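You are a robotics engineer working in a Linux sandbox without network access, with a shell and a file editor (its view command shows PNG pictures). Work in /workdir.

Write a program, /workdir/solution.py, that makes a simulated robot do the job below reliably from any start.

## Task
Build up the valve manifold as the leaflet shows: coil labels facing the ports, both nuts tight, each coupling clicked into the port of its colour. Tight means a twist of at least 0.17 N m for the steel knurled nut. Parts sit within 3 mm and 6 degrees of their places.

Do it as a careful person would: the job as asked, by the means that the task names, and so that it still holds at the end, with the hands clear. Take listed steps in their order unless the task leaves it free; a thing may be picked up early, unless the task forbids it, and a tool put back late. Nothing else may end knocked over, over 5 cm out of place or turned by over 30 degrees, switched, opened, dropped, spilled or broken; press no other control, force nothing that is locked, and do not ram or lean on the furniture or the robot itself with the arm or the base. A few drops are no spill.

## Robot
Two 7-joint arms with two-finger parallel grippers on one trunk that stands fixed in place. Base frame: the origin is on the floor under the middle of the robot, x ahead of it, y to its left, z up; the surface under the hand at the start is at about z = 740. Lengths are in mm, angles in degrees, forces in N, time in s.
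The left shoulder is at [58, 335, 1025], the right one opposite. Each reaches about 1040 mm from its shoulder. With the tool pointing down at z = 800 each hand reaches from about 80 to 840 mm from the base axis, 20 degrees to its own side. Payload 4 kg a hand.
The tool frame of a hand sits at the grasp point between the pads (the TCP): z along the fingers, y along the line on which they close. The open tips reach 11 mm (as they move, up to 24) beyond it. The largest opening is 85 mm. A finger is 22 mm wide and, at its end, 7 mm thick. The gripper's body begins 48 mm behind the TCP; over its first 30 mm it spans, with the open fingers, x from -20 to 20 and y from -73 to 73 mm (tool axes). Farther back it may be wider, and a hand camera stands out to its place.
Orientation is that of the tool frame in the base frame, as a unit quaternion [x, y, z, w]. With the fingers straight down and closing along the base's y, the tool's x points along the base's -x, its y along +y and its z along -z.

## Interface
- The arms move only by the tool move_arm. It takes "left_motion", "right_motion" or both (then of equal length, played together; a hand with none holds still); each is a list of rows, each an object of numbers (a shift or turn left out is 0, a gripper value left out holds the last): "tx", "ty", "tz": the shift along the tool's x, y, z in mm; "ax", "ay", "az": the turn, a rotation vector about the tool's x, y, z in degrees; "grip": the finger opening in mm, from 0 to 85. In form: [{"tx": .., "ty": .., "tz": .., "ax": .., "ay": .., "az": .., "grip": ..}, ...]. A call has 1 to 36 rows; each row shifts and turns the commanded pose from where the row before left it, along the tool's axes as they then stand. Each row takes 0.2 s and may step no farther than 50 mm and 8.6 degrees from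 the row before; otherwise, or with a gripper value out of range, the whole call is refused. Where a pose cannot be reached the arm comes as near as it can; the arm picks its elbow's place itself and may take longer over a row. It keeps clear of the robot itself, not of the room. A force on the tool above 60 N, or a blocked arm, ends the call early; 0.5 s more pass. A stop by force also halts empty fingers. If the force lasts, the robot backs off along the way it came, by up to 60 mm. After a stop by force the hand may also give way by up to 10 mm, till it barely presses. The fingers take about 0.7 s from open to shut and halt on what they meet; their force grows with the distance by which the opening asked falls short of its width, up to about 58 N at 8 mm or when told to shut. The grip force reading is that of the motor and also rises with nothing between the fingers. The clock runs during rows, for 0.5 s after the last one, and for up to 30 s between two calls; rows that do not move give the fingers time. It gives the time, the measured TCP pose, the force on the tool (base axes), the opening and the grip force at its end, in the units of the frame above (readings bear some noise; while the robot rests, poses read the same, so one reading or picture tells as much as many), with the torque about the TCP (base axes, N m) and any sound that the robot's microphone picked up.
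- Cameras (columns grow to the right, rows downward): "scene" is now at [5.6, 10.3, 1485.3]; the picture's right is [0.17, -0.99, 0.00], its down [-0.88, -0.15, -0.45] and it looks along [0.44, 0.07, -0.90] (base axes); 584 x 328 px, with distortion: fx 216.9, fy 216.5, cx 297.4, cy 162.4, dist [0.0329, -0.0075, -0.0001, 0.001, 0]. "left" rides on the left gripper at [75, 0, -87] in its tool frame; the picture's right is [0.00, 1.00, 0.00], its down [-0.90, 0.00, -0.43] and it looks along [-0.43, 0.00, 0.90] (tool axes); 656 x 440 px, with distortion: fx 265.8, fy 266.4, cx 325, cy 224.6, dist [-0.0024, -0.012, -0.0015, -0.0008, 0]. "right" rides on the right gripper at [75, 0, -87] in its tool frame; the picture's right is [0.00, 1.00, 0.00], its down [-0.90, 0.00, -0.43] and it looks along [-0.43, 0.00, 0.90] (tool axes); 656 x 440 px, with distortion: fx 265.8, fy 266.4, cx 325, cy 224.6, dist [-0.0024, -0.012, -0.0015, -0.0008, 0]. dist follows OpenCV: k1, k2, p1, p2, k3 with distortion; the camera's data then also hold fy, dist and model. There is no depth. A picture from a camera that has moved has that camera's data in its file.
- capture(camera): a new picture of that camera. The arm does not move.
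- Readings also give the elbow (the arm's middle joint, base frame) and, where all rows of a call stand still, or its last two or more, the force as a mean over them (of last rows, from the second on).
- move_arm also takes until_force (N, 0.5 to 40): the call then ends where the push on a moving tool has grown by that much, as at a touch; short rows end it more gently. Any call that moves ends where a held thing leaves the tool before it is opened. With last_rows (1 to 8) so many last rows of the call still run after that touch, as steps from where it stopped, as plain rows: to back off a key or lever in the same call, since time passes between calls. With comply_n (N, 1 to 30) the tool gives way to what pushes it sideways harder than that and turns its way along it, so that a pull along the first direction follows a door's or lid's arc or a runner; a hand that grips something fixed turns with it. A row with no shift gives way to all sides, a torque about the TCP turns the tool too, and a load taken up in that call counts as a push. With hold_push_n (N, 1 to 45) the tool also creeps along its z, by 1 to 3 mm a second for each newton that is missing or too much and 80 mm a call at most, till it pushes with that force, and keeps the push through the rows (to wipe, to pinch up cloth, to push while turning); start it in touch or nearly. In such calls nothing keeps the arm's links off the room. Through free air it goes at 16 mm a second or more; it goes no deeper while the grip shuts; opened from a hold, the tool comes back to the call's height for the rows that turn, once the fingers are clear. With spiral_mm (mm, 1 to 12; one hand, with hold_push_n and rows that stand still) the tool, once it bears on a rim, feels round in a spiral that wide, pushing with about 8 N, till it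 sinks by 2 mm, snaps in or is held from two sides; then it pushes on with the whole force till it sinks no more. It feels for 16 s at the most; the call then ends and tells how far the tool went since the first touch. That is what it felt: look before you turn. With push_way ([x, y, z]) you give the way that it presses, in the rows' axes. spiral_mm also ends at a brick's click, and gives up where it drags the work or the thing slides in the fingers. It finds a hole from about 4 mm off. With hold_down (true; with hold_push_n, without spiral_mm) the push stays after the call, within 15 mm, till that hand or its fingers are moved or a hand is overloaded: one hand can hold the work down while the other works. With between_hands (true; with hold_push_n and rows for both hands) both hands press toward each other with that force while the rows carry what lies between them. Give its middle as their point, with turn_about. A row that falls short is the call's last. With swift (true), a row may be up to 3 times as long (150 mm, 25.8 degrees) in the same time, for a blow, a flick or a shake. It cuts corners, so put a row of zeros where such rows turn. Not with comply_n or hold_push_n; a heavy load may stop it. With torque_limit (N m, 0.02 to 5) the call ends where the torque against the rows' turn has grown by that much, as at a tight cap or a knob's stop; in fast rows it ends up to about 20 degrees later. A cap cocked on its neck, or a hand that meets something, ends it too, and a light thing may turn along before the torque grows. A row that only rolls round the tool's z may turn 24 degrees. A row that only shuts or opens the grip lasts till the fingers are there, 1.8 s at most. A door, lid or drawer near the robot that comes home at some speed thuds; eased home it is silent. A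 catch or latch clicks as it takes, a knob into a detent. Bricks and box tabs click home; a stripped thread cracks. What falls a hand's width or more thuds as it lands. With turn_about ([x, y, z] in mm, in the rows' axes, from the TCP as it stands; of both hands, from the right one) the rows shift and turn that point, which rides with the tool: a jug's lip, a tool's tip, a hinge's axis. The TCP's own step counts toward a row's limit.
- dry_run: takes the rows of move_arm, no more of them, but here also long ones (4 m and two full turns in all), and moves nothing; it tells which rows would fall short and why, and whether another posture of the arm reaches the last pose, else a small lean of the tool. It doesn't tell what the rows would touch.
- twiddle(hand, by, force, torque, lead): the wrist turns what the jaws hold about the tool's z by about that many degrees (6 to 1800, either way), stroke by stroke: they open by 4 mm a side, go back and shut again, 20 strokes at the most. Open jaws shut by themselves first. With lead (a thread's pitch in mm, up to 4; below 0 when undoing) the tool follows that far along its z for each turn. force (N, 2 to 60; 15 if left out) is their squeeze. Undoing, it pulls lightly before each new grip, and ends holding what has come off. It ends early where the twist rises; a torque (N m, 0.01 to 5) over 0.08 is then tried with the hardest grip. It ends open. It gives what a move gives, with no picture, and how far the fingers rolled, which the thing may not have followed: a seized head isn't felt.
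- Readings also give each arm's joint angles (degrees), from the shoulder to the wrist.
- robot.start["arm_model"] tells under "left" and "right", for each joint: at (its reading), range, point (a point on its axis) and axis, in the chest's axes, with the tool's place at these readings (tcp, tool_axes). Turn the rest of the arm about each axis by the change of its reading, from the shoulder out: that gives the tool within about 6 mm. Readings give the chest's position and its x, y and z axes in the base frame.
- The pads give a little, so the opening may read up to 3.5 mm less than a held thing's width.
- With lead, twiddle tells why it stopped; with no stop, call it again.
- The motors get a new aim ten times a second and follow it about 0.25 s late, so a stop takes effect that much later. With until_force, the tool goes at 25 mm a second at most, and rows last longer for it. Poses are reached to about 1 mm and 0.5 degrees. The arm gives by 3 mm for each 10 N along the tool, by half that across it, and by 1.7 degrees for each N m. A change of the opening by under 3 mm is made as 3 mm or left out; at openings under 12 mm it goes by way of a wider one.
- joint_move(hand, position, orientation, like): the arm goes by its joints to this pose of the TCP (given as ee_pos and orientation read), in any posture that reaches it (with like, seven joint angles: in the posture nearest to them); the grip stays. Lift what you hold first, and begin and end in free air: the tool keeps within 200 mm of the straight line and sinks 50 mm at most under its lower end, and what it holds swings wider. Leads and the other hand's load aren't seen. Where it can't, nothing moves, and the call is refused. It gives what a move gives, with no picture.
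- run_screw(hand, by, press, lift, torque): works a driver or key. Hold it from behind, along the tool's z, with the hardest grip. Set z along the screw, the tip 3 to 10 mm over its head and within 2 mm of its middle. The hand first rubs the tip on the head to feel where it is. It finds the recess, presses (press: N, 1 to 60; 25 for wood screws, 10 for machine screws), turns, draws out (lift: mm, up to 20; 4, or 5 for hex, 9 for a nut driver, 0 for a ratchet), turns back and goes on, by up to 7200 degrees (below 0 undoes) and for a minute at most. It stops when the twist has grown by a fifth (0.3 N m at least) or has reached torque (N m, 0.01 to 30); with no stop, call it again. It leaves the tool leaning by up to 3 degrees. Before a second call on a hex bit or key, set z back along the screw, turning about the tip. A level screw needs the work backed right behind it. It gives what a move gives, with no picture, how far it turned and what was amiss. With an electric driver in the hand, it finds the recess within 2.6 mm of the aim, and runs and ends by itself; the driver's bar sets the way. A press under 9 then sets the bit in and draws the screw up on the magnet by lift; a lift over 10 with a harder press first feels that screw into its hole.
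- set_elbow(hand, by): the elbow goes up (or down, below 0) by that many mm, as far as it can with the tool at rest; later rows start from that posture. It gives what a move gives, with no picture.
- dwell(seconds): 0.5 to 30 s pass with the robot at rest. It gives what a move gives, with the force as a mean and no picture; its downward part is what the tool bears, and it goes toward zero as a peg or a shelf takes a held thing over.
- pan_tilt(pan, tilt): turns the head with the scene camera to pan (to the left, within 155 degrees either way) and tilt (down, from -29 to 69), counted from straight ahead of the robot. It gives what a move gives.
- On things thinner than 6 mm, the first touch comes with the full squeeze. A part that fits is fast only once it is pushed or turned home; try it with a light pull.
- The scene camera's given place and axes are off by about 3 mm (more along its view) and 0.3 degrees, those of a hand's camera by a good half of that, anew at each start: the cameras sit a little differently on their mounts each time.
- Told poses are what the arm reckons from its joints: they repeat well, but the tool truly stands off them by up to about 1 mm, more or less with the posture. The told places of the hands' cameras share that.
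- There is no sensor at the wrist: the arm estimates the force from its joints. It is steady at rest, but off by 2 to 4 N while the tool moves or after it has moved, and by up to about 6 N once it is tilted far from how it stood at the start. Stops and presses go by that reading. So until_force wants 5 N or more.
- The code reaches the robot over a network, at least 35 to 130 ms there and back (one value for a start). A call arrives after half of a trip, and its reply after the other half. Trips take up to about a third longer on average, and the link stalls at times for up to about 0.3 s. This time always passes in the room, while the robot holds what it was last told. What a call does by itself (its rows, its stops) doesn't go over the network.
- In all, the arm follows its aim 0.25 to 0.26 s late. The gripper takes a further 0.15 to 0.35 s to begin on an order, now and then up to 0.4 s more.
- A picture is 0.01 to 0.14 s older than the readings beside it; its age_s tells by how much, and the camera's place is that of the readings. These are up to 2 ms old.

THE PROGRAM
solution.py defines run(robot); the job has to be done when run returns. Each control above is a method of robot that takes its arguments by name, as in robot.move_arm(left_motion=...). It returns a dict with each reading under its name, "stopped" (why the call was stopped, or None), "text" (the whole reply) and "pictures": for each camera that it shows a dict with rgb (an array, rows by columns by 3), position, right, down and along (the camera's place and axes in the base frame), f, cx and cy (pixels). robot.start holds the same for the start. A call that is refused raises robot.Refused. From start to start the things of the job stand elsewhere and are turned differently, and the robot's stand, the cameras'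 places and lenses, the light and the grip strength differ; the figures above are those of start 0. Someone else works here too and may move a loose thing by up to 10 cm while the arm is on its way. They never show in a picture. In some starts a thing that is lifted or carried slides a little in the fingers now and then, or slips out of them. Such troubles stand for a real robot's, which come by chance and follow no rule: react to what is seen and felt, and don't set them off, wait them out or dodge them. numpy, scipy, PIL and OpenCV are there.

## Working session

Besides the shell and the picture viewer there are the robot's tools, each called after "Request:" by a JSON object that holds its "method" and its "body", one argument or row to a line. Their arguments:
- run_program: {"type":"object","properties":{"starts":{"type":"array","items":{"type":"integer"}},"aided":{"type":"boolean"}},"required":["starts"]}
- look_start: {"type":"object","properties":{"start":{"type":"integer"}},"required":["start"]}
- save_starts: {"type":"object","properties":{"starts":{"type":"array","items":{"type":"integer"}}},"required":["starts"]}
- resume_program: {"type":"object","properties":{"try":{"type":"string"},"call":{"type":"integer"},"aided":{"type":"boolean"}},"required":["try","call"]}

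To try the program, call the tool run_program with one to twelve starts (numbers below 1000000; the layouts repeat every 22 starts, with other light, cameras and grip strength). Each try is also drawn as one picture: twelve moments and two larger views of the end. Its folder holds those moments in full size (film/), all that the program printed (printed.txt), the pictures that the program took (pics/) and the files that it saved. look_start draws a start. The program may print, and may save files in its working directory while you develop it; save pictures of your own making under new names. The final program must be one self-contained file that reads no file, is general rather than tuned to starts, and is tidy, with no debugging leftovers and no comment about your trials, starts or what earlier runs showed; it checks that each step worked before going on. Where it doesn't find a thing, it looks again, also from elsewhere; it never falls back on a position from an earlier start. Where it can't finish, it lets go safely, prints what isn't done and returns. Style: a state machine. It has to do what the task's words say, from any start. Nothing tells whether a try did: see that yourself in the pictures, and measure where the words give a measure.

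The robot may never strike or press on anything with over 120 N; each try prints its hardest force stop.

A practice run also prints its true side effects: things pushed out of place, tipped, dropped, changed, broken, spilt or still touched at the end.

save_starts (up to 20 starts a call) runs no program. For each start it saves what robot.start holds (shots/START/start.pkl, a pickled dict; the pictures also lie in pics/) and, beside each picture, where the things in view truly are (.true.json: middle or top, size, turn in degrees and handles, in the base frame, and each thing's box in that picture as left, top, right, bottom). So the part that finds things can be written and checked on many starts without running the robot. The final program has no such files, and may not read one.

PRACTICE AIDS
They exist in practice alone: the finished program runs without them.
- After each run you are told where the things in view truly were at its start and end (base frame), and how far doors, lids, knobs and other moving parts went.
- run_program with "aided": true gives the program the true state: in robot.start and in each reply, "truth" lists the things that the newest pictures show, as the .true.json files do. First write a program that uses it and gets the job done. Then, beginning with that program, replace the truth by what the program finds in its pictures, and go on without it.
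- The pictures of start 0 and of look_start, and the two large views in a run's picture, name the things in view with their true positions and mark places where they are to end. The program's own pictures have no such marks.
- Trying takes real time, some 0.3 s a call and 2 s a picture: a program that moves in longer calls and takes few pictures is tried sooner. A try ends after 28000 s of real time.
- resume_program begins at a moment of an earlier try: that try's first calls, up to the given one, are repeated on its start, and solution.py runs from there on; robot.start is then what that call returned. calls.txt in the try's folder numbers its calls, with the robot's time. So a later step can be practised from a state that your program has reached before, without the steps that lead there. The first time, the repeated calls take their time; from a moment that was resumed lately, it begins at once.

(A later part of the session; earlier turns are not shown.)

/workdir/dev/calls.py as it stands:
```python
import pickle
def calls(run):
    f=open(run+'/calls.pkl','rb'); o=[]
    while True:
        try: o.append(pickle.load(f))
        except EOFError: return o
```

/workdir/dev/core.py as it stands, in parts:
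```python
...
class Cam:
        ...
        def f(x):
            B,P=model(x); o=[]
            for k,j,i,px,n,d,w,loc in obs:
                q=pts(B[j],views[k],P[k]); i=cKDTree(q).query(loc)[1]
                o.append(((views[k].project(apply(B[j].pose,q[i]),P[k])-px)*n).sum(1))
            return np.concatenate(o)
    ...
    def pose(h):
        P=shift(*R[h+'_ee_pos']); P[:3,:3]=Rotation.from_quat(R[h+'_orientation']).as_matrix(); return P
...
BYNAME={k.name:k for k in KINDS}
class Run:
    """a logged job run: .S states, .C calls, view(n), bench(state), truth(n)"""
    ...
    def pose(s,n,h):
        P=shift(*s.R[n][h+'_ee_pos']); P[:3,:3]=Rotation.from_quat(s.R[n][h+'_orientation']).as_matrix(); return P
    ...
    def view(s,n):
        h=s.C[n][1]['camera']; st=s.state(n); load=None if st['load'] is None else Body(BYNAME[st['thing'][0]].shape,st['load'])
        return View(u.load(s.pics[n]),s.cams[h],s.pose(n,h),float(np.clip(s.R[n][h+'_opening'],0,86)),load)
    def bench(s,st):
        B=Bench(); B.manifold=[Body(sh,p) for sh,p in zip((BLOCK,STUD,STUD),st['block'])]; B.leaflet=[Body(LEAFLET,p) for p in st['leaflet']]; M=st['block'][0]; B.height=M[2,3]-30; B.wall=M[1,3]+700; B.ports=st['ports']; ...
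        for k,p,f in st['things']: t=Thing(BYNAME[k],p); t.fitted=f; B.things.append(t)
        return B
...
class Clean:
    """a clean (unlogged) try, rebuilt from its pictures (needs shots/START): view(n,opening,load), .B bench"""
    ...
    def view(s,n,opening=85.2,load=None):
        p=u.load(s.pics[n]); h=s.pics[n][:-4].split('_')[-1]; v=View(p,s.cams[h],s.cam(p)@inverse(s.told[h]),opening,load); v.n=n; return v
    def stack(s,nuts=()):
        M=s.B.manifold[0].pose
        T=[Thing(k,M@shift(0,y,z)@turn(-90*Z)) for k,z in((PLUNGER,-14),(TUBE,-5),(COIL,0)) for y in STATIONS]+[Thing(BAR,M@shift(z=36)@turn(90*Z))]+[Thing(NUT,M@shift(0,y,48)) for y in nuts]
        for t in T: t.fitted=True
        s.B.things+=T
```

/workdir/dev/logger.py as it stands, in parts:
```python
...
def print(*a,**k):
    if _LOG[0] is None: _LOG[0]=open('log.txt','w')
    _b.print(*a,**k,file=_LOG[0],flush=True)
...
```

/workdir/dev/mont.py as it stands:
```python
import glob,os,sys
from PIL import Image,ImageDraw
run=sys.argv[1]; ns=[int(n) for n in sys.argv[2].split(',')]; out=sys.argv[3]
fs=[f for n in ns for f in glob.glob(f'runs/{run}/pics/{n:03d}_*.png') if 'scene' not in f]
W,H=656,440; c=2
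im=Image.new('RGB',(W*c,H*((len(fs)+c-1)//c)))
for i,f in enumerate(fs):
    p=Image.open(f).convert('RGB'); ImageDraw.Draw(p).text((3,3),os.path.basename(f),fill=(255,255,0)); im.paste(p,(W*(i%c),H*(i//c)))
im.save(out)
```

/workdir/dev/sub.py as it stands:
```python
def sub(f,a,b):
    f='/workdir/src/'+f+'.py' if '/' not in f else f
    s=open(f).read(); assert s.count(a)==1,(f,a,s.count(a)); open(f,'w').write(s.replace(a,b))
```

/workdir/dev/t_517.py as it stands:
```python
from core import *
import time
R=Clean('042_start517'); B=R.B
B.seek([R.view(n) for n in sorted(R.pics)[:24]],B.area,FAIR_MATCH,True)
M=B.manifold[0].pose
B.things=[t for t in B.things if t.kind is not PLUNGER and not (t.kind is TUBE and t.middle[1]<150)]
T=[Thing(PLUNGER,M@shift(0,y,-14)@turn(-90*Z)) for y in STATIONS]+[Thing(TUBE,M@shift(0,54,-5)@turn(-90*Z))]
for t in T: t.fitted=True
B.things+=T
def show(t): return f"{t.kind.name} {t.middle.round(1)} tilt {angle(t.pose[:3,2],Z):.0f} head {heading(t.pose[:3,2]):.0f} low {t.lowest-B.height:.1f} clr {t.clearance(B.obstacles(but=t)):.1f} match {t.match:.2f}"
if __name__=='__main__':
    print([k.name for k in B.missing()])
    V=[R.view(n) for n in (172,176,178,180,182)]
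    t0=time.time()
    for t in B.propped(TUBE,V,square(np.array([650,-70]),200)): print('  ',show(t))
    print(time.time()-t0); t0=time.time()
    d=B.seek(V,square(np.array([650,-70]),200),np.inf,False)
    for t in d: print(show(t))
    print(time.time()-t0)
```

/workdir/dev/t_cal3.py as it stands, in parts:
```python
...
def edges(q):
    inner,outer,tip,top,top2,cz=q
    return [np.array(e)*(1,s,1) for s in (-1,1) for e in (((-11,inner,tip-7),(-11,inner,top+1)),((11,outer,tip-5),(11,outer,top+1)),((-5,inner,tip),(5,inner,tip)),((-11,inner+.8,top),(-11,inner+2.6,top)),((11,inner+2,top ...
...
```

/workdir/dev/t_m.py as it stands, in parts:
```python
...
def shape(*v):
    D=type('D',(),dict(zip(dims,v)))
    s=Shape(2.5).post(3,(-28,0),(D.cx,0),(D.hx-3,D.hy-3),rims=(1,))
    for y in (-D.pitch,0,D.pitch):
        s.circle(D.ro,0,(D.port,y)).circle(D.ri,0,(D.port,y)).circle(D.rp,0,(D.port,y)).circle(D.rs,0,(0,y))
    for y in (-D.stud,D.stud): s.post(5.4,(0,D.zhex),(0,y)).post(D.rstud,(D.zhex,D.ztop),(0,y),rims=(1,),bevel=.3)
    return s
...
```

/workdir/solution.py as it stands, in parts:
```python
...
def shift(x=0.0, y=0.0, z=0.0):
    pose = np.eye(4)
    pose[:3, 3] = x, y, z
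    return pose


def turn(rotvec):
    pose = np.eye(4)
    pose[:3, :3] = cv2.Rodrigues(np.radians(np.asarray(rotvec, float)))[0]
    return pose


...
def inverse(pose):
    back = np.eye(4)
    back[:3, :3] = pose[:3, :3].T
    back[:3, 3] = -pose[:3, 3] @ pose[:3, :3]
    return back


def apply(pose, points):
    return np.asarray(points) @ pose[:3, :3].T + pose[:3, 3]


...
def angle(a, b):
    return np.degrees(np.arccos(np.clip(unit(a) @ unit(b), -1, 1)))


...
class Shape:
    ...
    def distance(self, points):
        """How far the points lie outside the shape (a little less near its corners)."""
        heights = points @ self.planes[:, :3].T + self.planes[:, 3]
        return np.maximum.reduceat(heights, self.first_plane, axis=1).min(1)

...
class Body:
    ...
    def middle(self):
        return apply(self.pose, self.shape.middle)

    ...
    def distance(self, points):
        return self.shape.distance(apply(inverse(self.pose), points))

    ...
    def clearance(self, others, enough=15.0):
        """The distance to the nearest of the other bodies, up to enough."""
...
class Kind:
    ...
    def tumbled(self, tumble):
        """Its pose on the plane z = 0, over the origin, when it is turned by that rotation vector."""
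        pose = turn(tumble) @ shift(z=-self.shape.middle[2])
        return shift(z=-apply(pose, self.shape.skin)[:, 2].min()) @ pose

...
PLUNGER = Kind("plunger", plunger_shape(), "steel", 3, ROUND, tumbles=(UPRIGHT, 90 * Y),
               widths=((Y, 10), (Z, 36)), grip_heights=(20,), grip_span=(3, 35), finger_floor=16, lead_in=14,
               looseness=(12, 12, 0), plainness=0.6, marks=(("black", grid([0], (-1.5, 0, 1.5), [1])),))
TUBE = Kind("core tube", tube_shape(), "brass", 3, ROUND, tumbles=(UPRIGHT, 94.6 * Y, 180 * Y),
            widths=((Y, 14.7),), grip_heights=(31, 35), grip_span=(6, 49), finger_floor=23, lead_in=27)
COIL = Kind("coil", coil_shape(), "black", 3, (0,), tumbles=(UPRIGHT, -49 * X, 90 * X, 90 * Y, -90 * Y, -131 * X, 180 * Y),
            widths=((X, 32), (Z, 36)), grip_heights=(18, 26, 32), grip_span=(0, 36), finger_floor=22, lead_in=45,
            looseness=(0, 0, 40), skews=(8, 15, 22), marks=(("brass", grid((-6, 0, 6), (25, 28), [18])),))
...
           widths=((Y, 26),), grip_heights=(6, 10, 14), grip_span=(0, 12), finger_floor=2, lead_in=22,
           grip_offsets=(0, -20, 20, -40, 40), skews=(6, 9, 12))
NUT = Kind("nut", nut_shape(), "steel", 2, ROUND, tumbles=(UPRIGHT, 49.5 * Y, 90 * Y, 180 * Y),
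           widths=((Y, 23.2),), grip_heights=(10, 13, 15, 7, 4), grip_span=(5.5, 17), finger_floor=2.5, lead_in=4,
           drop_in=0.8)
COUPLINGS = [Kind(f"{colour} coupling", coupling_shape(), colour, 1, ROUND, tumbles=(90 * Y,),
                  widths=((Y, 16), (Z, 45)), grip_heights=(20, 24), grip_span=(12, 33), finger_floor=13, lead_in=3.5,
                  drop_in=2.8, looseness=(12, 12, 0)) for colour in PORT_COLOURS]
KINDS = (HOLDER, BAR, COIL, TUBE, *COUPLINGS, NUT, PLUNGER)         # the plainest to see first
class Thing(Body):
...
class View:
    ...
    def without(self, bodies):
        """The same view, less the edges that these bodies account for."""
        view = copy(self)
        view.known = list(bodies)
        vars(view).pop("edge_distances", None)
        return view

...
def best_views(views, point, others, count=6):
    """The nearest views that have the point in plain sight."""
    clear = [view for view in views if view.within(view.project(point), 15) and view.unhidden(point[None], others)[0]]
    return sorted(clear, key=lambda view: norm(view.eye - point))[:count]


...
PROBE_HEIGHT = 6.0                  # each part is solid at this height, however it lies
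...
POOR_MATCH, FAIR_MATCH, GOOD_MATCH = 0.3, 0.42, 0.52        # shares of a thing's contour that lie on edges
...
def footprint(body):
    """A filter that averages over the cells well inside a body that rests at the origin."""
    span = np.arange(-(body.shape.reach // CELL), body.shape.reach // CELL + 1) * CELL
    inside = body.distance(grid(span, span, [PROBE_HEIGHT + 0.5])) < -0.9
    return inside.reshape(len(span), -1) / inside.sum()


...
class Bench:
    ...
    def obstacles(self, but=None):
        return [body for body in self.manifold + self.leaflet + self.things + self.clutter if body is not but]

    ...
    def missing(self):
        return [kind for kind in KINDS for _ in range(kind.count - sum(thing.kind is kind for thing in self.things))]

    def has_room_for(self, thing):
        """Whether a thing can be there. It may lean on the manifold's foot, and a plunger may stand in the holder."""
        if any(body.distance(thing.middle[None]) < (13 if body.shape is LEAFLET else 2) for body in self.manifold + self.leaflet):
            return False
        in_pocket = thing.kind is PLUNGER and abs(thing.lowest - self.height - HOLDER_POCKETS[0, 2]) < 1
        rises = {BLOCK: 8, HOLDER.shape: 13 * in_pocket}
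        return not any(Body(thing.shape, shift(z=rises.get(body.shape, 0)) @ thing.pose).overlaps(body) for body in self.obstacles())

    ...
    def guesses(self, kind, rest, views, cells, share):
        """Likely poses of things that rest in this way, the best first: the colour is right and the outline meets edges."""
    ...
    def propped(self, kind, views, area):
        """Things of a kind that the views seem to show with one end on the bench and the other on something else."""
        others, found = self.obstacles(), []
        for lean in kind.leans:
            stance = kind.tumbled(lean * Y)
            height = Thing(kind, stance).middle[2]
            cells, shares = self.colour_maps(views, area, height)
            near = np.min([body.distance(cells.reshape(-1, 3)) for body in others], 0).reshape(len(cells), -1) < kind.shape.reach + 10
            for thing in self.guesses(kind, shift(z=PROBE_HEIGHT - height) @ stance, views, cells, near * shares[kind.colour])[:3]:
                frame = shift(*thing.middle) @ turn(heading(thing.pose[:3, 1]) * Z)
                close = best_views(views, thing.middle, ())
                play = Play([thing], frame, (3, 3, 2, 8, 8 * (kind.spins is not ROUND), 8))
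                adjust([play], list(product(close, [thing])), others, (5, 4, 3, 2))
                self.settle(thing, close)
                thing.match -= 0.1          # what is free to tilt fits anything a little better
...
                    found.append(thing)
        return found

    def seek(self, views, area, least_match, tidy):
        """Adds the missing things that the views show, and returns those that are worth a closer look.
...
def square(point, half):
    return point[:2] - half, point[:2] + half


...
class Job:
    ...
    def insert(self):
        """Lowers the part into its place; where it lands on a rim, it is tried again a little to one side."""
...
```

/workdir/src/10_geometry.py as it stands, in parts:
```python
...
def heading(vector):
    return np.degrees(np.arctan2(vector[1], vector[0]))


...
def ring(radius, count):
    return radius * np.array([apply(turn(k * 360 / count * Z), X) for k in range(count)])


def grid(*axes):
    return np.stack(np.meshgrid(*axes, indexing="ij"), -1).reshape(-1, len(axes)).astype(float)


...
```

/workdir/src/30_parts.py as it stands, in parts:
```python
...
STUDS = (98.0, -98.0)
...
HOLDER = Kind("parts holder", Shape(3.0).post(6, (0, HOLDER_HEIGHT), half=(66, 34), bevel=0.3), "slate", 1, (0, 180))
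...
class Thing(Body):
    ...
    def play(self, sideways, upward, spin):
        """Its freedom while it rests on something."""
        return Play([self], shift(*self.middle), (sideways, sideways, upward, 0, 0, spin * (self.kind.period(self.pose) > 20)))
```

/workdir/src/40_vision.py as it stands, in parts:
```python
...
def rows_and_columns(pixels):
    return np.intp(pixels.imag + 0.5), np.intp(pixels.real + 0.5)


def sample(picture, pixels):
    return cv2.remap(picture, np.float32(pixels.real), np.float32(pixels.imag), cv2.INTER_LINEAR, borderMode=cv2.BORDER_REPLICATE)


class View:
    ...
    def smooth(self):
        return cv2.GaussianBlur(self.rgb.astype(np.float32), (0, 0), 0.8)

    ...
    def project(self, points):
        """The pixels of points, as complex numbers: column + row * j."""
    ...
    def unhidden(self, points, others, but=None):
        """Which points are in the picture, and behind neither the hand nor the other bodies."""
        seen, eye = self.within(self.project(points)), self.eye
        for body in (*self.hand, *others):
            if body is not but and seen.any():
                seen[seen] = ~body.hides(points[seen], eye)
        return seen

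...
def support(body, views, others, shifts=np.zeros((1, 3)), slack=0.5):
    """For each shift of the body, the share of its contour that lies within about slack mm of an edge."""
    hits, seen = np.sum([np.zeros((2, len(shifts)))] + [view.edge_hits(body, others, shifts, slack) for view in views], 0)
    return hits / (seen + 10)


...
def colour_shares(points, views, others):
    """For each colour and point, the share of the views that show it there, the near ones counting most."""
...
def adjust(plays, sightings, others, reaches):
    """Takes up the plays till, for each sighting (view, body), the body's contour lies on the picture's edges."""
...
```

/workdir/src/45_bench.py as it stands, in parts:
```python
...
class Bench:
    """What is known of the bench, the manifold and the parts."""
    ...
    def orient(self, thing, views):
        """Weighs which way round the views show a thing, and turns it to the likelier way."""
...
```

```bash
cd /workdir; cat src/*.py > solution.py; ls runs/044_start517; grep -E "^ ?(==|seek|plan|orient|pinpoint)" runs/044_start517/log.txt | cut -c1-220 | head -40; ls dev/clean_*.pkl
cat > dev/t_ghost2.py <<'E'
from core import *
import time
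for run in sys.argv[1:]:
    R=Clean(run); B=R.B; V=[R.view(n) for n in sorted(R.pics)[:24]]
    B.seek(V,B.area,FAIR_MATCH,True); M=B.manifold[0].pose
    print(run,'missing',[k.name for k in B.missing()])
    def show(t): return f"{t.kind.name} {apply(inverse(M),t.middle).round()} tilt {angle(t.pose[:3,2],Z):.0f} match {t.match:.2f}"
    for c in (apply(M,(0,100,-30)),apply(M,(60,-120,-30))):
        W=best_views(V,c+40*Z,(),5); W2=[v.without(B.obstacles()) for v in W]
        for k in (PLUNGER,NUT,COIL,TUBE,BAR,*COUPLINGS):
            t0=time.time(); f=sorted(B.propped(k,W2 if k.colour=='steel' else W,square(c,200)),key=lambda t:-t.match)
            print(f'{k.name[:5]} {time.time()-t0:.0f}s',*[show(t) for t in f[:1] if t.match>.2],end=' | ',flush=True)
        print()
E
(timeout 560 python3 dev/t_ghost2.py 042_start517 032_start400 > /tmp/g1.txt 2>&1 & timeout 560 python3 dev/t_ghost2.py 035_start412 032_start409 > /tmp/g2.txt 2>&1; wait); cat /tmp/g1.txt /tmp/g2.txt
```

```text
calls.pkl
calls.txt
film
film.png
log.txt
pics
printed.txt
solution.py
states.pkl
== search fit core tube
 seek 5 3s missing ['core tube'] doubts core tube[660.0,-50.9,764.4]/50:0.70 core tube[660.0,-50.9,764.4]/50:0.70 | last plunger[617.0,-213.7,774.4]/0:0.00 core tube[617.0,-105.7,790.4]/0:0.00
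 seek 4 2s missing [] doubts | last core tube[617.0,-105.7,790.4]/0:0.00 core tube[660.5,-51.4,764.0]/50:0.71
== search fit core tube
== choose fit core tube
 plan 2s core tube[698.5,214.4,765.4]/0:0.00 home=True  left w15 lean 15/15 cost 0.5,2.0 to [617.0,-154.8,814.5]
== approach fit core tube
 pinpoint core tube[698.1,214.9,765.5]/0:0.79 moved [0.0,-0.0,0.2]
 pinpoint core tube[698.2,214.7,765.7]/0:0.70 moved [0.1,-0.2,0.1]
 pinpoint core tube[698.4,214.6,765.7]/0:0.76 moved [0.2,-0.1,0.1]
== grasp fit core tube
== carry fit core tube
== insert fit core tube
== verify fit core tube
== choose fit core tube
 plan 2s core tube[660.5,-51.4,764.0]/50:0.71 home=True  left w15 lean 5/45 cost 8.1,4.7 to [600.2,-213.7,813.2]
== identify fit core tube
 orient 4 core tube[659.9,-50.3,764.2]/50:0.86 ev 1.40 
== choose fit core tube
 plan 4s core tube[659.9,-50.3,764.2]/50:0.86 home=False  left w15 lean 5/45 cost 6.8,7.0 to [454.6,20.3,784.0]
== approach fit core tube
 pinpoint core tube[659.7,-51.2,764.3]/50:0.81 moved [-0.0,-0.0,0.0]
 pinpoint core tube[659.6,-51.0,764.3]/50:0.81 moved [-0.2,0.2,0.0]
 pinpoint core tube[659.4,-50.9,764.5]/50:0.80 moved [-0.1,0.1,0.3]
== grasp fit core tube
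== carry fit core tube
== put_down fit core tube
== choose fit core tube
 plan 3s core tube[435.9,14.6,765.4]/0:0.85 home=True  right w15 lean 0/0 cost 0.2,1.6 to [617.0,-213.7,812.5]
== approach fit core tube
 pinpoint core tube[435.9,15.2,765.4]/0:0.70 moved [-0.0,0.1,-0.0]
 pinpoint core tube[436.0,15.2,765.4]/0:0.71 moved [0.1,0.0,0.0]
 pinpoint core tube[435.9,15.2,765.5]/0:0.66 moved [-0.1,-0.0,0.1]
== grasp fit core tube
== carry fit core tube
== insert fit core tube
== verify fit core tube
== choose fit coil
dev/clean_032_start400.pkl
dev/clean_032_start409.pkl
dev/clean_035_start412.pkl
dev/clean_042_start517.pkl
042_start517 missing []
plung 11s | nut 7s | coil 1s | core  2s | clamp 17s | green 1s | red c 5s | blue  2s | 
plung 9s plunger [-78.  80. -13.] tilt 38 match 0.42 | nut 8s nut [-91.  46. -17.] tilt 111 match 0.34 | coil 1s | core  2s | clamp 19s | green 1s | red c 5s | blue  1s | 
032_start400 missing []
plung 11s | nut 8s | coil 1s | core  2s | clamp 20s | green 2s | red c 5s | blue  2s | 
plung 11s | nut 8s | coil 2s | core  2s | clamp 19s | green 1s | red c 5s | blue  1s | 
035_start412 missing []
plung 13s plunger [-132.  -71.  -15.] tilt 124 match 0.26 | nut 9s | coil 1s | core  2s | clamp 21s | green 2s | red c 5s | blue  1s | 
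plung 12s plunger [209.  34. -11.] tilt 141 match 0.26 | nut 10s | coil 1s | core  1s | clamp 18s | green 1s | red c 4s | blue  1s | 
032_start409 missing []
plung 18s plunger [-77.  73. -15.] tilt 133 match 0.32 | nut 14s | coil 1s | core  2s | clamp 22s | green 2s | red c 6s | blue  2s | 
plung 19s | nut 17s nut [ 154. -186.  -17.] tilt 113 match 0.24 | coil 1s | core  2s | clamp 18s | green 1s | red c 5s | blue  1s | 
```

```bash
cd /workdir && python3 - <<'E'
import sys; sys.path.insert(0,'dev')
from sub import sub
sub('45_bench','''                thing.match -= 0.1          # what is free to tilt fits anything a little better
                if abs(thing.clearance(others)) < 2.5 and thing.lowest > self.height - 2.5 and self.has_room_for(thing):
                    found.append(thing)
        return found
''','''                if abs(thing.clearance(others)) < 2.5 and thing.lowest > self.height - 2.5 and self.has_room_for(thing):
                    found.append(thing)
        return [thing for thing in found if thing.match > GOOD_MATCH + 0.1]         # what is free to tilt fits anything better
''')
sub('45_bench','''            near = np.min([body.distance(cells.reshape(-1, 3)) for body in others], 0).reshape(len(cells), -1) < kind.shape.reach + 10
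            for thing in self.guesses(kind, shift(z=PROBE_HEIGHT - height) @ stance, views, cells, near * shares[kind.colour])[:3]:
''','''            gaps = np.min([body.distance(cells.reshape(-1, 3)) for body in others], 0).reshape(len(cells), -1)
            share = shares[kind.colour] * (gaps < kind.shape.reach + 10)
            for thing in self.guesses(kind, shift(z=PROBE_HEIGHT - height) @ stance, views, cells, share)[:3]:
''')
sub('45_bench','that the views seem to show with one end','that the views clearly show with one end')
E
python3 dev/t_517.py; cat src/*.py > solution.py; cp solution.py solution_clean_045.py; python3 -c "import solution"; diff solution_clean_041.py solution.py
```

```text
['core tube']
   core tube [660.4 -51.1 763.6] tilt 50 head 173 low -1.0 clr 0.5 match 0.80
   core tube [660.4 -51.2 763.7] tilt 49 head 173 low -1.0 clr 0.5 match 0.79
2.8945412635803223
core tube [660.4 -51.1 763.6] tilt 50 head 173 low -1.0 clr 0.5 match 0.80
core tube [660.4 -51.2 763.7] tilt 49 head 173 low -1.0 clr 0.5 match 0.79
3.2546026706695557
295a296
> LEANS = (20, 38, 56, 74, 106, 124, 142, 160)
305a307
>     leans: tuple = LEANS            # tilts about y at which it is sought if it may be propped up on something
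317a320,324
>     def tumbled(self, tumble):
>         """Its pose on the plane z = 0, over the origin, when it is turned by that rotation vector."""
>         pose = turn(tumble) @ shift(z=-self.shape.middle[2])
>         return shift(z=-apply(pose, self.shape.skin)[:, 2].min()) @ pose
> 
320,322c327
<         """Its poses at rest on the plane z = 0, over the origin."""
<         poses = [turn(tumble) @ shift(z=-self.shape.middle[2]) for tumble in self.tumbles]
<         return [shift(z=-apply(pose, self.shape.skin)[:, 2].min()) @ pose for pose in poses]
---
>         return [self.tumbled(tumble) for tumble in self.tumbles]
398c403
< BAR = Kind("clamp bar", bar_shape(), "red", 1, (0, 180),
---
> BAR = Kind("clamp bar", bar_shape(), "red", 1, (0, 180), leans=(4, 8, 12, 16, 20, -4, -8, -12, -16, -20),
420c425,426
<         axis = self.pose[:3, 1] if self.kind is COIL or abs(self.pose[2, 2]) > 0.9 else Z
---
>         lies = self.kind is not COIL and abs(self.pose[2, 2]) < (0.9 if self.kind is NUT else 0.15)
>         axis = Z if lies else self.pose[:3, 1]
821c827
<         """Things of a kind that the views seem to show, the best match first."""
---
>         """Things of a kind that the views seem to show at rest."""
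837c843,862
<         return sorted(found, key=lambda thing: -thing.match)
---
>         return found
> 
>     def propped(self, kind, views, area):
>         """Things of a kind that the views clearly show with one end on the bench and the other on something else."""
>         others, found = self.obstacles(), []
>         for lean in kind.leans:
>             stance = kind.tumbled(lean * Y)
>             height = Thing(kind, stance).middle[2]
>             cells, shares = self.colour_maps(views, area, height)
>             gaps = np.min([body.distance(cells.reshape(-1, 3)) for body in others], 0).reshape(len(cells), -1)
>             share = shares[kind.colour] * (gaps < kind.shape.reach + 10)
>             for thing in self.guesses(kind, shift(z=PROBE_HEIGHT - height) @ stance, views, cells, share)[:3]:
>                 frame = shift(*thing.middle) @ turn(heading(thing.pose[:3, 1]) * Z)
>                 close = best_views(views, thing.middle, ())
>                 play = Play([thing], frame, (3, 3, 2, 8, 8 * (kind.spins is not ROUND), 8))
>                 adjust([play], list(product(close, [thing])), others, (5, 4, 3, 2))
>                 self.settle(thing, close)
>                 if abs(thing.clearance(others)) < 2.5 and thing.lowest > self.height - 2.5 and self.has_room_for(thing):
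>                     found.append(thing)
>         return [thing for thing in found if thing.match > GOOD_MATCH + 0.1]         # what is free to tilt fits anything better
850c875,878
<             for thing in self.candidates(kind, views, cells, shares[kind.colour], tidy):
---
>             found = self.candidates(kind, views, cells, shares[kind.colour], tidy)
>             if not tidy and all(thing.match < GOOD_MATCH for thing in found):
>                 found += self.propped(kind, views, area)
>             for thing in sorted(found, key=lambda thing: -thing.match):
```

```bash
cd /workdir && python3 - <<'E'
import warnings; warnings.simplefilter('error')
from solution import *
for k in KINDS:
    n=[]
    for lean in k.leans:
        s=k.tumbled(lean*Y); h=Thing(k,s).middle[2]
        n.append(min(int((footprint(Thing(k,turn(a*Z)@shift(z=PROBE_HEIGHT-h)@s))>0).sum()) for a in range(0,360,15)))
    print(k.name,n)
E
python3 dev/lp.py 042_start518 520 800; echo; python3 dev/lp.py 042_start520 480 580
```

```text
parts holder [400, 222, 167, 125, 125, 167, 222, 400]
clamp bar [336, 175, 112, 84, 70, 336, 175, 112, 84, 70]
coil [134, 152, 160, 138, 138, 160, 152, 134]
core tube [13, 17, 23, 50, 49, 23, 17, 13]
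green coupling [21, 21, 29, 30, 31, 29, 21, 21]
red coupling [21, 21, 29, 30, 31, 29, 21, 21]
blue coupling [21, 21, 29, 30, 31, 29, 21, 21]
nut [36, 29, 25, 24, 23, 29, 30, 29]
plunger [5, 6, 8, 16, 16, 8, 6, 5]
520l(759,135,825) 522l(813,123,795) 524l(763,-11,810) 526l(726,-9,794) 528l(748,102,878) 530l(802,138,867) 532l(860,65,867) 535r(749,-25,878) 537r(805,-64,866) 539r(777,-37,835) 541r(725,-31,865) 543r(740,106,822) 545r(793,95,822) 549l(758,135,824) 551l(812,122,794) 553l(763,-12,809) 555l(725,-9,794) 557l(727,-8,809) 559l(760,-9,823) 561l(812,123,808) 563l(758,135,809) 565l(757,134,824) 567l(810,124,823) 569l(766,-12,809) 573l(728,-9,824) 575l(825,43,825) 577l(821,45,789) 579l(821,45,765) 587l(387,-29,827) 595l(387,-29,828) 597l(462,-2,806) 599l(461,53,806) 601l(311,52,806) 603l(311,-4,805) 605l(403,-28,827) 607l(403,-28,791) 609l(402,-28,766) 613l(604,-264,865) 620l(604,-263,865) 625r(625,-264,887) 645r(625,-265,879) 648l(714,191,806) 650l(749,232,806) 652l(832,142,806) 656l(810,97,807) 658l(747,128,828) 660l(747,129,793) 662l(747,129,769) 669l(455,-33,827) 676l(454,-33,829) 678l(409,15,879) 681l(500,46,879) 686r(498,-105,880) 688r(410,-75,879) 690r(555,-29,880) 692r(538,-11,844) 694r(567,-57,844) 696r(441,-139,844) 698r(412,-93,844) 700r(414,-98,805) 702r(439,-145,805) 704r(571,-75,805) 706r(546,-26,805) 709l(482,-31,827) 711l(482,-31,792) 713l(481,-30,767) 717l(604,-210,865) 724l(603,-209,866) 728r(624,-211,887) 748r(625,-209,877) 750r(772,-115,811) 752r(825,-128,811) 754r(851,8,811) 758r(778,17,832) 760r(780,-44,829) 762r(776,-42,793) 765l(696,36,876) 767l(783,63,878) 770r(680,-93,905) 773r(783,-119,879) 775r(806,-56,867) 777r(822,6,841) 779r(769,16,841) 781r(754,-114,846) 783r(807,-127,846) 785r(827,-127,812) 789r(774,-115,811) 791r(776,17,833) 795r(849,8,812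) 798r(780,-45,828) 800r(782,-45,792)

483l(373,111,827) 485l(374,110,792) 487l(374,110,767) 494l(554,-265,864) 501l(553,-264,863) 504r(573,-264,888) 521r(572,-264,882) 523r(540,-145,826) 526r(599,7,806) 528r(652,-10,806) 531l(658,-73,826) 533l(656,-74,792) 535l(656,-73,767) 542l(554,-211,865) 549l(554,-210,864) 552r(573,-210,887) 575r(574,-210,876) 578l(560,227,807) 580l(598,267,806)
```

Request:
{"method": "save_starts", "body": {
  "starts": [518,515,520]
}}

```text
shots/518: start.pkl, pics/000_scene.true.json, pics/000_right.true.json, pics/000_left.true.json
shots/515: start.pkl, pics/000_scene.true.json, pics/000_right.true.json, pics/000_left.true.json
shots/520: start.pkl, pics/000_scene.true.json, pics/000_right.true.json, pics/000_left.true.json
```

```bash
cd /workdir && grep -n "^def " dev/core.py; python3 dev/mont.py 042_start518 549,551,553,555 view/518a.png
```

```text
10:def old_views(run):
19:def draw(v,bodies,sc=3,crop=True,others=(),pad=14,gamma=1):
28:def dimfit(model,x0,views,sig,reaches=(6,4,3,2,2),verbose=True):
63:def load_run(run,upto=10**9):
83:def true_things(T):
93:def true_leaflet(T):
97:def cached(runs=RUNS):
106:def states(run):
```

View /workdir/view/518a.png

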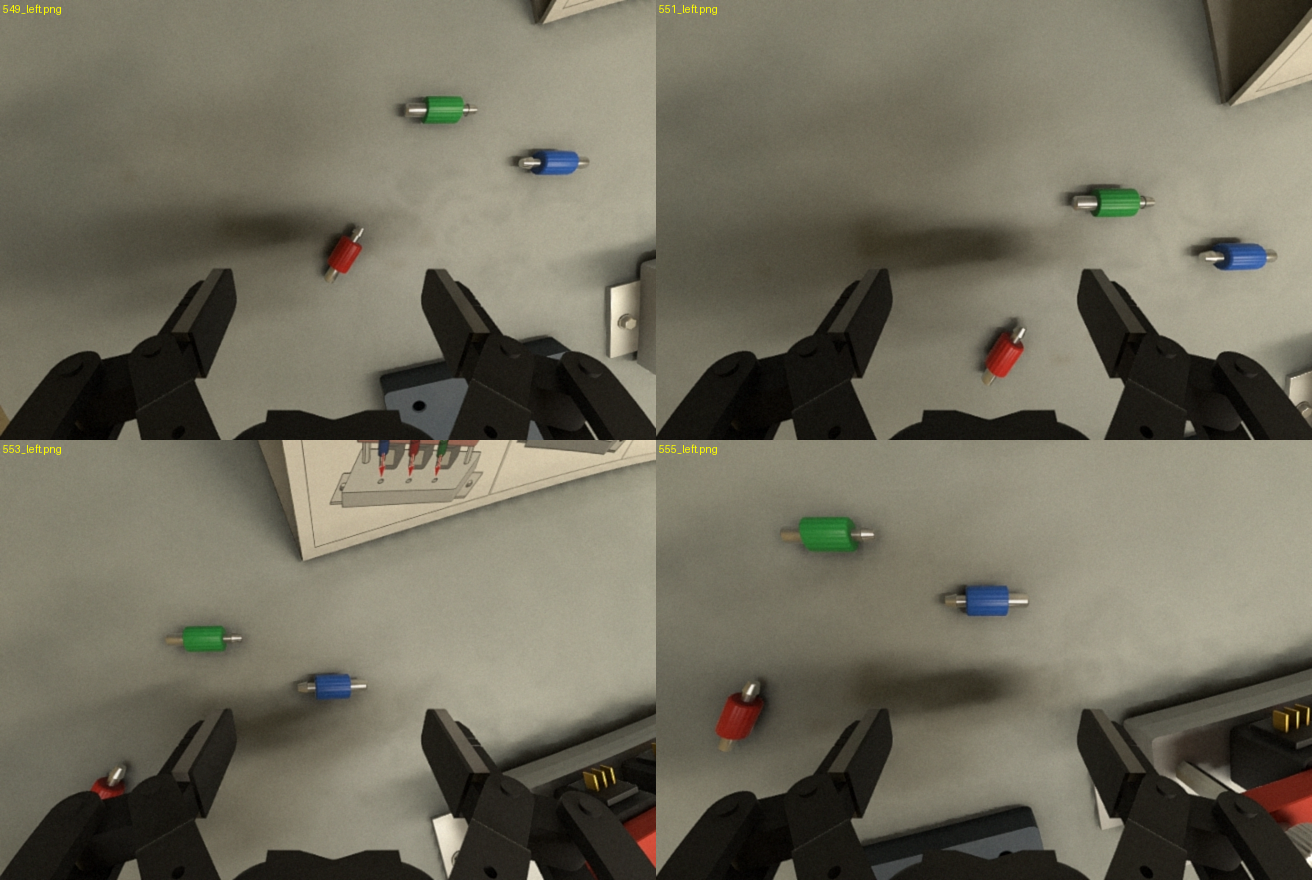

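```bash
cd /workdir && cat > dev/t_518.py <<'E'
from core import *
R=Clean('042_start518'); B=R.B
B.seek([R.view(n) for n in sorted(R.pics)[:24]],B.area,FAIR_MATCH,True)
def show(t): return f"{t.kind.name} {t.middle.round(1)} tilt {angle(t.pose[:3,2],Z):.0f} head {heading(t.pose[:3,2]):.0f} match {t.match:.2f} ev {t.evidence:.2f}"
B.things=[t for t in B.things if t.kind in COUPLINGS or t.kind is HOLDER]; R.stack(STUDS)
g=next(t for t in B.things if t.kind is COUPLINGS[0]); print('survey',show(g))
B.things.remove(g); B.seek([R.view(n) for n in (539,541,543,545)],square(g.middle,60),FAIR_MATCH,False); g=B.things[-1]; print('right',show(g))
V=[R.view(n) for n in (549,551,553,555)]
h=copy(g); B.things.remove(g); B.orient(h,V); print('orient left',show(h))
B.seek(V,square(g.middle,60),FAIR_MATCH,False); print('left seek',show(B.things[-1]))
E
python3 dev/t_518.py; python3 dev/lp.py 042_start518 440 520
```

```text
survey green coupling [831.7  40.6 747.6] tilt 90 head -104 match 0.52 ev 0.00
right green coupling [834.1  38.6 747.6] tilt 90 head -103 match 0.47 ev 0.00
orient left green coupling [833.8  39.3 748.4] tilt 90 head 79 match 0.21 ev 0.08
left seek green coupling [830.4  43.7 747.6] tilt 90 head -102 match 0.59 ev 0.00
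444r(669,-311,908) 446r(667,-113,908) 451r(668,-114,908) 453r(667,-308,908) 459r(669,-310,910) 462l(762,139,823) 464l(815,125,794) 466l(760,-9,809) 468l(723,-3,794) 470l(747,104,878) 472l(801,140,868) 474l(857,68,867) 477r(749,-23,877) 479r(804,-63,867) 481r(777,-38,835) 483r(724,-30,865) 485r(741,107,823) 487r(794,95,823) 491l(759,136,824) 493l(813,123,795) 495l(762,-12,809) 497l(725,-9,794) 499l(748,102,878) 501l(802,138,867) 503l(859,65,867) 506r(750,-24,877) 508r(805,-64,866) 510r(778,-37,835) 512r(724,-30,865) 514r(741,107,823) 516r(794,95,822) 520l(759,135,825)
```

```bash
cd /workdir && python3 - <<'E'
import sys; sys.path.insert(0,'dev')
from sub import sub
sub('45_bench','''def marking(thing, views, others):''','''def align(thing, views, others, most):
    """Shifts a thing along the bench, by up to that many mm each way, to where its contour best meets the edges."""
    shifts = grid(np.arange(-most, most + 0.1), np.arange(-most, most + 0.1), [0])
    scores = support(thing, views, others, shifts, slack=1) - 0.08 * norm(shifts, axis=1) / most
    thing.pose = shift(*shifts[scores.argmax()]) @ thing.pose


def marking(thing, views, others):''')
sub('45_bench','''        gone, shifts = [], grid(np.arange(-4, 4.1), np.arange(-4, 4.1), [0])
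''','''        gone = []
''')
sub('45_bench','''                scores = support(thing, near, others, shifts, slack=1) - 0.02 * norm(shifts, axis=1)
                thing.pose = shift(*shifts[scores.argmax()]) @ thing.pose
''','''                align(thing, near, others, 4)
''')
sub('45_bench','''        for rival in rivals:
            adjust([rival.play(3, 0.5, 8)]''','''        for rival in rivals:
            align(rival, views, others, 7)
            adjust([rival.play(3, 0.5, 8)]''')
E
python3 dev/t_518.py; ls dev/ | tr '\n' ' '; sed -n 106,132p dev/core.py
```

```text
survey green coupling [831.7  40.6 747.6] tilt 90 head -104 match 0.52 ev 0.00
right green coupling [834.1  38.6 747.6] tilt 90 head -103 match 0.47 ev 0.00
orient left green coupling [830.4  43.8 748.2] tilt 90 head -102 match 0.60 ev 0.40
left seek green coupling [830.4  43.7 747.6] tilt 90 head -102 match 0.59 ev 0.00
after.sh at.py cache.pkl calls.py clean_032_start400.pkl clean_032_start409.pkl clean_035_start412.pkl clean_042_start517.pkl clean_042_start518.pkl core.py det2.sh e_coil.py e_coil2.py e_push.py fake.py flip.npy flip.pkl hs.sh labels.pkl leaf.pkl lg.sh logger.py lp.py mk.sh mk_cache.py mkc.sh mont.py mounts.pkl nut400.pkl padviews.pkl pm.py propped.txt sh.py short.sh sits.sh st.py st_412.py st_517.py st_clean.py strips.pkl sub.py t_400.py t_412.py t_517.py t_518.py t_c.py t_cal.py t_cal2.py t_cal3.py t_carry.py t_coilcheck.py t_cp.py t_cp2.py t_det.py t_drop.py t_dropnut.py t_e.py t_flip.py t_flip2.py t_flip3.py t_flip4.py t_fp.py t_g.py t_ghost.py t_ghost2.py t_gl.py t_gr.py t_hand.py t_ik.py t_inhand.py t_jm.py t_k.py t_l.py t_lab.py t_lab0.py t_leaf.py t_leaf2.py t_leaf3.py t_lean.py t_legs.py t_lr.py t_m.py t_map.py t_nutrest.py t_p.py t_pick.py t_pl.py t_pl2.py t_plan.py t_plean.py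 t_press.py t_prop.py t_roll.py t_short.py t_sit.py t_slip.py t_survey.py t_sw.py t_tr.py t_truth.py t_v.py t_x.py u.py x0.py x1.py x2.py x3.py x4.py x5.py def states(run):
    f=open(run+'/states.pkl','rb'); o=[]
    while True:
        try: o.append(pickle.load(f))
        except (EOFError,pickle.UnpicklingError): return o
BYNAME={k.name:k for k in KINDS}
class Run:
    """a logged job run: .S states, .C calls, view(n), bench(state), truth(n)"""
    def __init__(s,run):
        s.run=run if '/' in run else 'runs/'+run; s.C=calls(s.run); s.S=states(s.run)
        pics=sorted([p for p in glob.glob(f'{s.run}/pics/*.png') if '/000_' not in p],key=lambda p:int(p.split('/')[-1].split('_')[0]))
        s.caps=[n for n,c in enumerate(s.C) if c[0]=='capture']; s.pics=dict(zip(s.caps,pics))
        s.cams={h:Body(None,p) for h,p in s.S[-1]['cams'].items()}; s.R=[]; R={}
        for c in s.C: R={**R,**c[2]}; s.R.append(R)
    def pose(s,n,h):
        P=shift(*s.R[n][h+'_ee_pos']); P[:3,:3]=Rotation.from_quat(s.R[n][h+'_orientation']).as_matrix(); return P
    def state(s,n): return [x for x in s.S if x['n']<n][-1]
    def view(s,n):
        h=s.C[n][1]['camera']; st=s.state(n); load=None if st['load'] is None else Body(BYNAME[st['thing'][0]].shape,st['load'])
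        return View(u.load(s.pics[n]),s.cams[h],s.pose(n,h),float(np.clip(s.R[n][h+'_opening'],0,86)),load)
    def bench(s,st):
        B=Bench(); B.manifold=[Body(sh,p) for sh,p in zip((BLOCK,STUD,STUD),st['block'])]; B.leaflet=[Body(LEAFLET,p) for p in st['leaflet']]; M=st['block'][0]; B.height=M[2,3]-30; B.wall=M[1,3]+700; B.ports=st['ports']; B.area=M[:2, 3] + (-380, -520), M[:2, 3] + (260, 540)
        for k,p,f in st['things']: t=Thing(BYNAME[k],p); t.fitted=f; B.things.append(t)
        return B
    def truth(s,n,kind,near):
        T=[t for t in s.C[n][2].get('truth') or [] if TRUE_KINDS.get(t['name']) is kind]
        return min(T,key=lambda t:norm(np.subtract(t['centre'],near)),default=None)
```

```bash
cd /workdir && cat > dev/t_align.py <<'E'
import core
from core import *
import time
G=Bench.orient.__globals__; real=G['align']; t0=time.time(); N=0; D=[]
for run in sorted(glob.glob(sys.argv[1])):
    R=Run(run)
    for a,b in zip(R.S,R.S[1:]):
        if a['state']!='identify' or time.time()-t0>500: continue
        V=[R.view(n) for n in R.caps if a['n']<n<=b['n']][:4]; B=R.bench(a); k,p=a['thing']
        B.things=[t for t in B.things if not(t.kind.name==k and norm(t.pose-p)<1)]; o=[]
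        for f in (lambda *a:None,real):
            G['align']=f; t=Thing(BYNAME[k],p); t.evidence=0.; B.orient(t,V); o.append(t)
        N+=1; same=o[0].pose[:3,2]@o[1].pose[:3,2]>0; D.append((o[0].evidence,o[1].evidence*(1 if same else -1),o[0].match,o[1].match))
        if not same or abs(o[0].evidence-o[1].evidence)>.15 or abs(o[0].match-o[1].match)>.08: print(run[5:],k,'same' if same else 'FLIPPED',np.round(D[-1],2),(o[1].middle-o[0].middle).round(1),flush=True)
print(N,np.mean(D,0).round(3))
E
(python3 dev/t_align.py 'runs/026_*' > /tmp/a1.txt 2>&1 & python3 dev/t_align.py 'runs/027_*' > /tmp/a2.txt 2>&1; wait); cat /tmp/a1.txt /tmp/a2.txt
```

```text
Traceback (most recent call last):
  File "/workdir/dev/t_align.py", line 6, in <module>
    R=Run(run)
  File "/workdir/dev/core.py", line 115, in __init__
    s.run=run if '/' in run else 'runs/'+run; s.C=calls(s.run); s.S=states(s.run)
                                                  ~~~~~^^^^^^^
  File "/workdir/dev/calls.py", line 3, in calls
    f=open(run+'/calls.pkl','rb'); o=[]
FileNotFoundError: [Errno 2] No such file or directory: 'runs/026_start300/calls.pkl'
027_start312 nut same [1.01 0.82 0.78 0.78] [0. 0. 0.]
027_start312 red coupling same [0.03 0.56 0.3  0.62] [-3.7  0.9  0. ]
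027_start313 nut same [0.92 0.74 0.78 0.78] [0. 0. 0.]
027_start314 nut same [0.74 0.56 0.75 0.75] [-0.  0.  0.]
027_start315 plunger FLIPPED [ 0.02 -0.    0.58  0.  ] [-2.3  0.8 -0. ]
027_start315 plunger FLIPPED [ 0.06 -0.    0.32  0.  ] [-2.5 -1.8  0. ]
027_start316 nut same [0.79 0.62 0.67 0.68] [ 0.3 -0.1 -0.3]
027_start316 green coupling same [0.04 0.43 0.28 0.67] [-3.2  1.1 -0.6]
027_start317 nut same [1.31 0.98 0.81 0.81] [ 0.  0. -0.]
027_start318 plunger same [0.78 0.08 0.64 0.65] [ 0.2  0.  -0. ]
027_start318 nut same [0.65 0.9  0.79 0.77] [ 0.3 -0.2 -0.5]
027_start319 plunger FLIPPED [ 0.74 -0.1   0.43  0.54] [-4.  -2.1 -0.5]
027_start320 nut same [0.94 0.72 0.78 0.78] [0. 0. 0.]
027_start321 nut same [0.72 0.57 0.76 0.76] [0. 0. 0.]
027_start322 nut same [0.87 0.69 0.74 0.74] [-0.  0.  0.]
78 [0.56 0.52 0.66 0.66]
```

```bash
cd /workdir && python3 - <<'E'
import sys; sys.path.insert(0,'dev')
from sub import sub
sub('45_bench','''            align(rival, views, others, 7)
''','''            if thing.kind.colour != "steel":        # its outline is too faint for so wide a search
                align(rival, views, others, 7)
''')
E
cat > dev/t_plid.py <<'E'
from core import *
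from PIL import Image,ImageDraw
rows=[]
for run in sorted(glob.glob('runs/02[1237]_*')+glob.glob('runs/019_*')+glob.glob('runs/020_*')):
    if not os.path.exists(run+'/calls.pkl'): continue
    R=Run(run)
    for i,(a,b) in enumerate(zip(R.S,R.S[1:])):
        if a['state']!='identify' or a['thing'][0]!='plunger' or b['state']!='choose': continue
        V=[R.view(n) for n in R.caps if a['n']<n<=b['n']]; t=Thing(PLUNGER,b['thing'][1]); row=[]
        for v in V[:4]:
            g=grid([-3],np.arange(-9,9,.25),np.arange(-10,46,.25)); up=inverse(t.pose)[:3,2]
            P=t.pose@turn((heading(up)+180)*Z); row.append(sample(v.rgb,v.project(apply(P,g)).reshape(72,-1)))
        if len(row)<4: row+=[row[0]*0]*(4-len(row))
        im=Image.fromarray(np.hstack(row)); ImageDraw.Draw(im).text((2,0),f"{run[5:]} n{a['n']} views {len(V)}",fill=(255,255,0)); rows.append(np.array(im))
print(len(rows)); h=(len(rows)+1)//2
Image.fromarray(np.vstack(rows[:h])).save('view/plid0.png'); Image.fromarray(np.vstack(rows[h:])).save('view/plid1.png')
E
python3 dev/t_plid.py
```

```text
35
```

View /workdir/view/plid1.png

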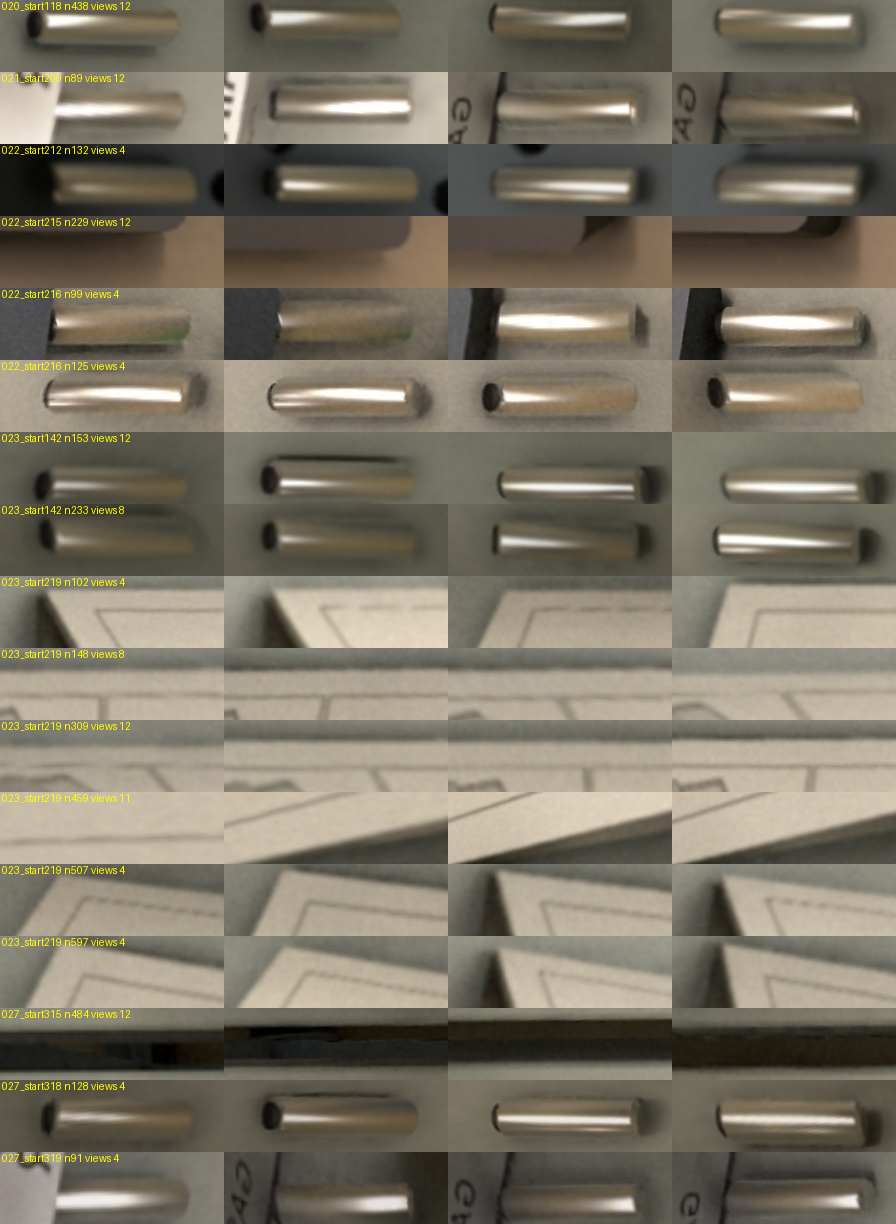

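```bash
cd /workdir
cat > dev/t_top.py <<'E'
from core import *
from PIL import Image,ImageDraw
tiles=[]; S=[]
for run in sorted(glob.glob('runs/02[1237]_*')):
    if not os.path.exists(run+'/calls.pkl'): continue
    R=Run(run)
    for a,b in zip(R.S,R.S[1:]):
        if a['state']!='verify' or a['thing'][0]!='plunger': continue
        V=[R.view(n) for n in R.caps if a['n']<n<=b['n']][:1]; v=V[0]
        pts=apply(a['slot'],ring(2,6)+36*Z); sh=colour_shares(pts,V,())['black'].mean()
        br=np.median((v.smooth[rows_and_columns(v.project(pts))]/v.grey).max(1)); seen=v.unhidden(pts,()).mean()
        S.append((br,sh,seen,angle(v.eye-pts[0],Z)))
        p=v.project(pts.mean(0)); im=Image.fromarray(v.rgb).crop((int(p.real)-25,int(p.imag)-25,int(p.real)+25,int(p.imag)+25)).resize((125,125),Image.LANCZOS); ImageDraw.Draw(im).text((1,0),f'{run[-3:]} {br:.2f} {sh:.1f}',fill=(255,255,0)); tiles.append(np.array(im))
S=np.array(S); o=np.argsort(S[:,0]); print(len(S),np.percentile(S,[0,5,50,95,100],axis=0).round(2))
T=[tiles[i] for i in o[:16]]+[tiles[i] for i in np.argsort(-S[:,3])[:8]]
Image.fromarray(np.vstack([np.hstack(T[i:i+8]) for i in (0,8,16)])).save('view/top.png')
E
python3 dev/t_top.py
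```

```text
130 [[ 0.3   0.    1.    0.64]
 [ 0.53  0.    1.   11.32]
 [ 1.08  0.    1.   26.57]
 [ 1.75  0.32  1.   50.31]
 [ 2.27  0.97  1.   62.63]]
```

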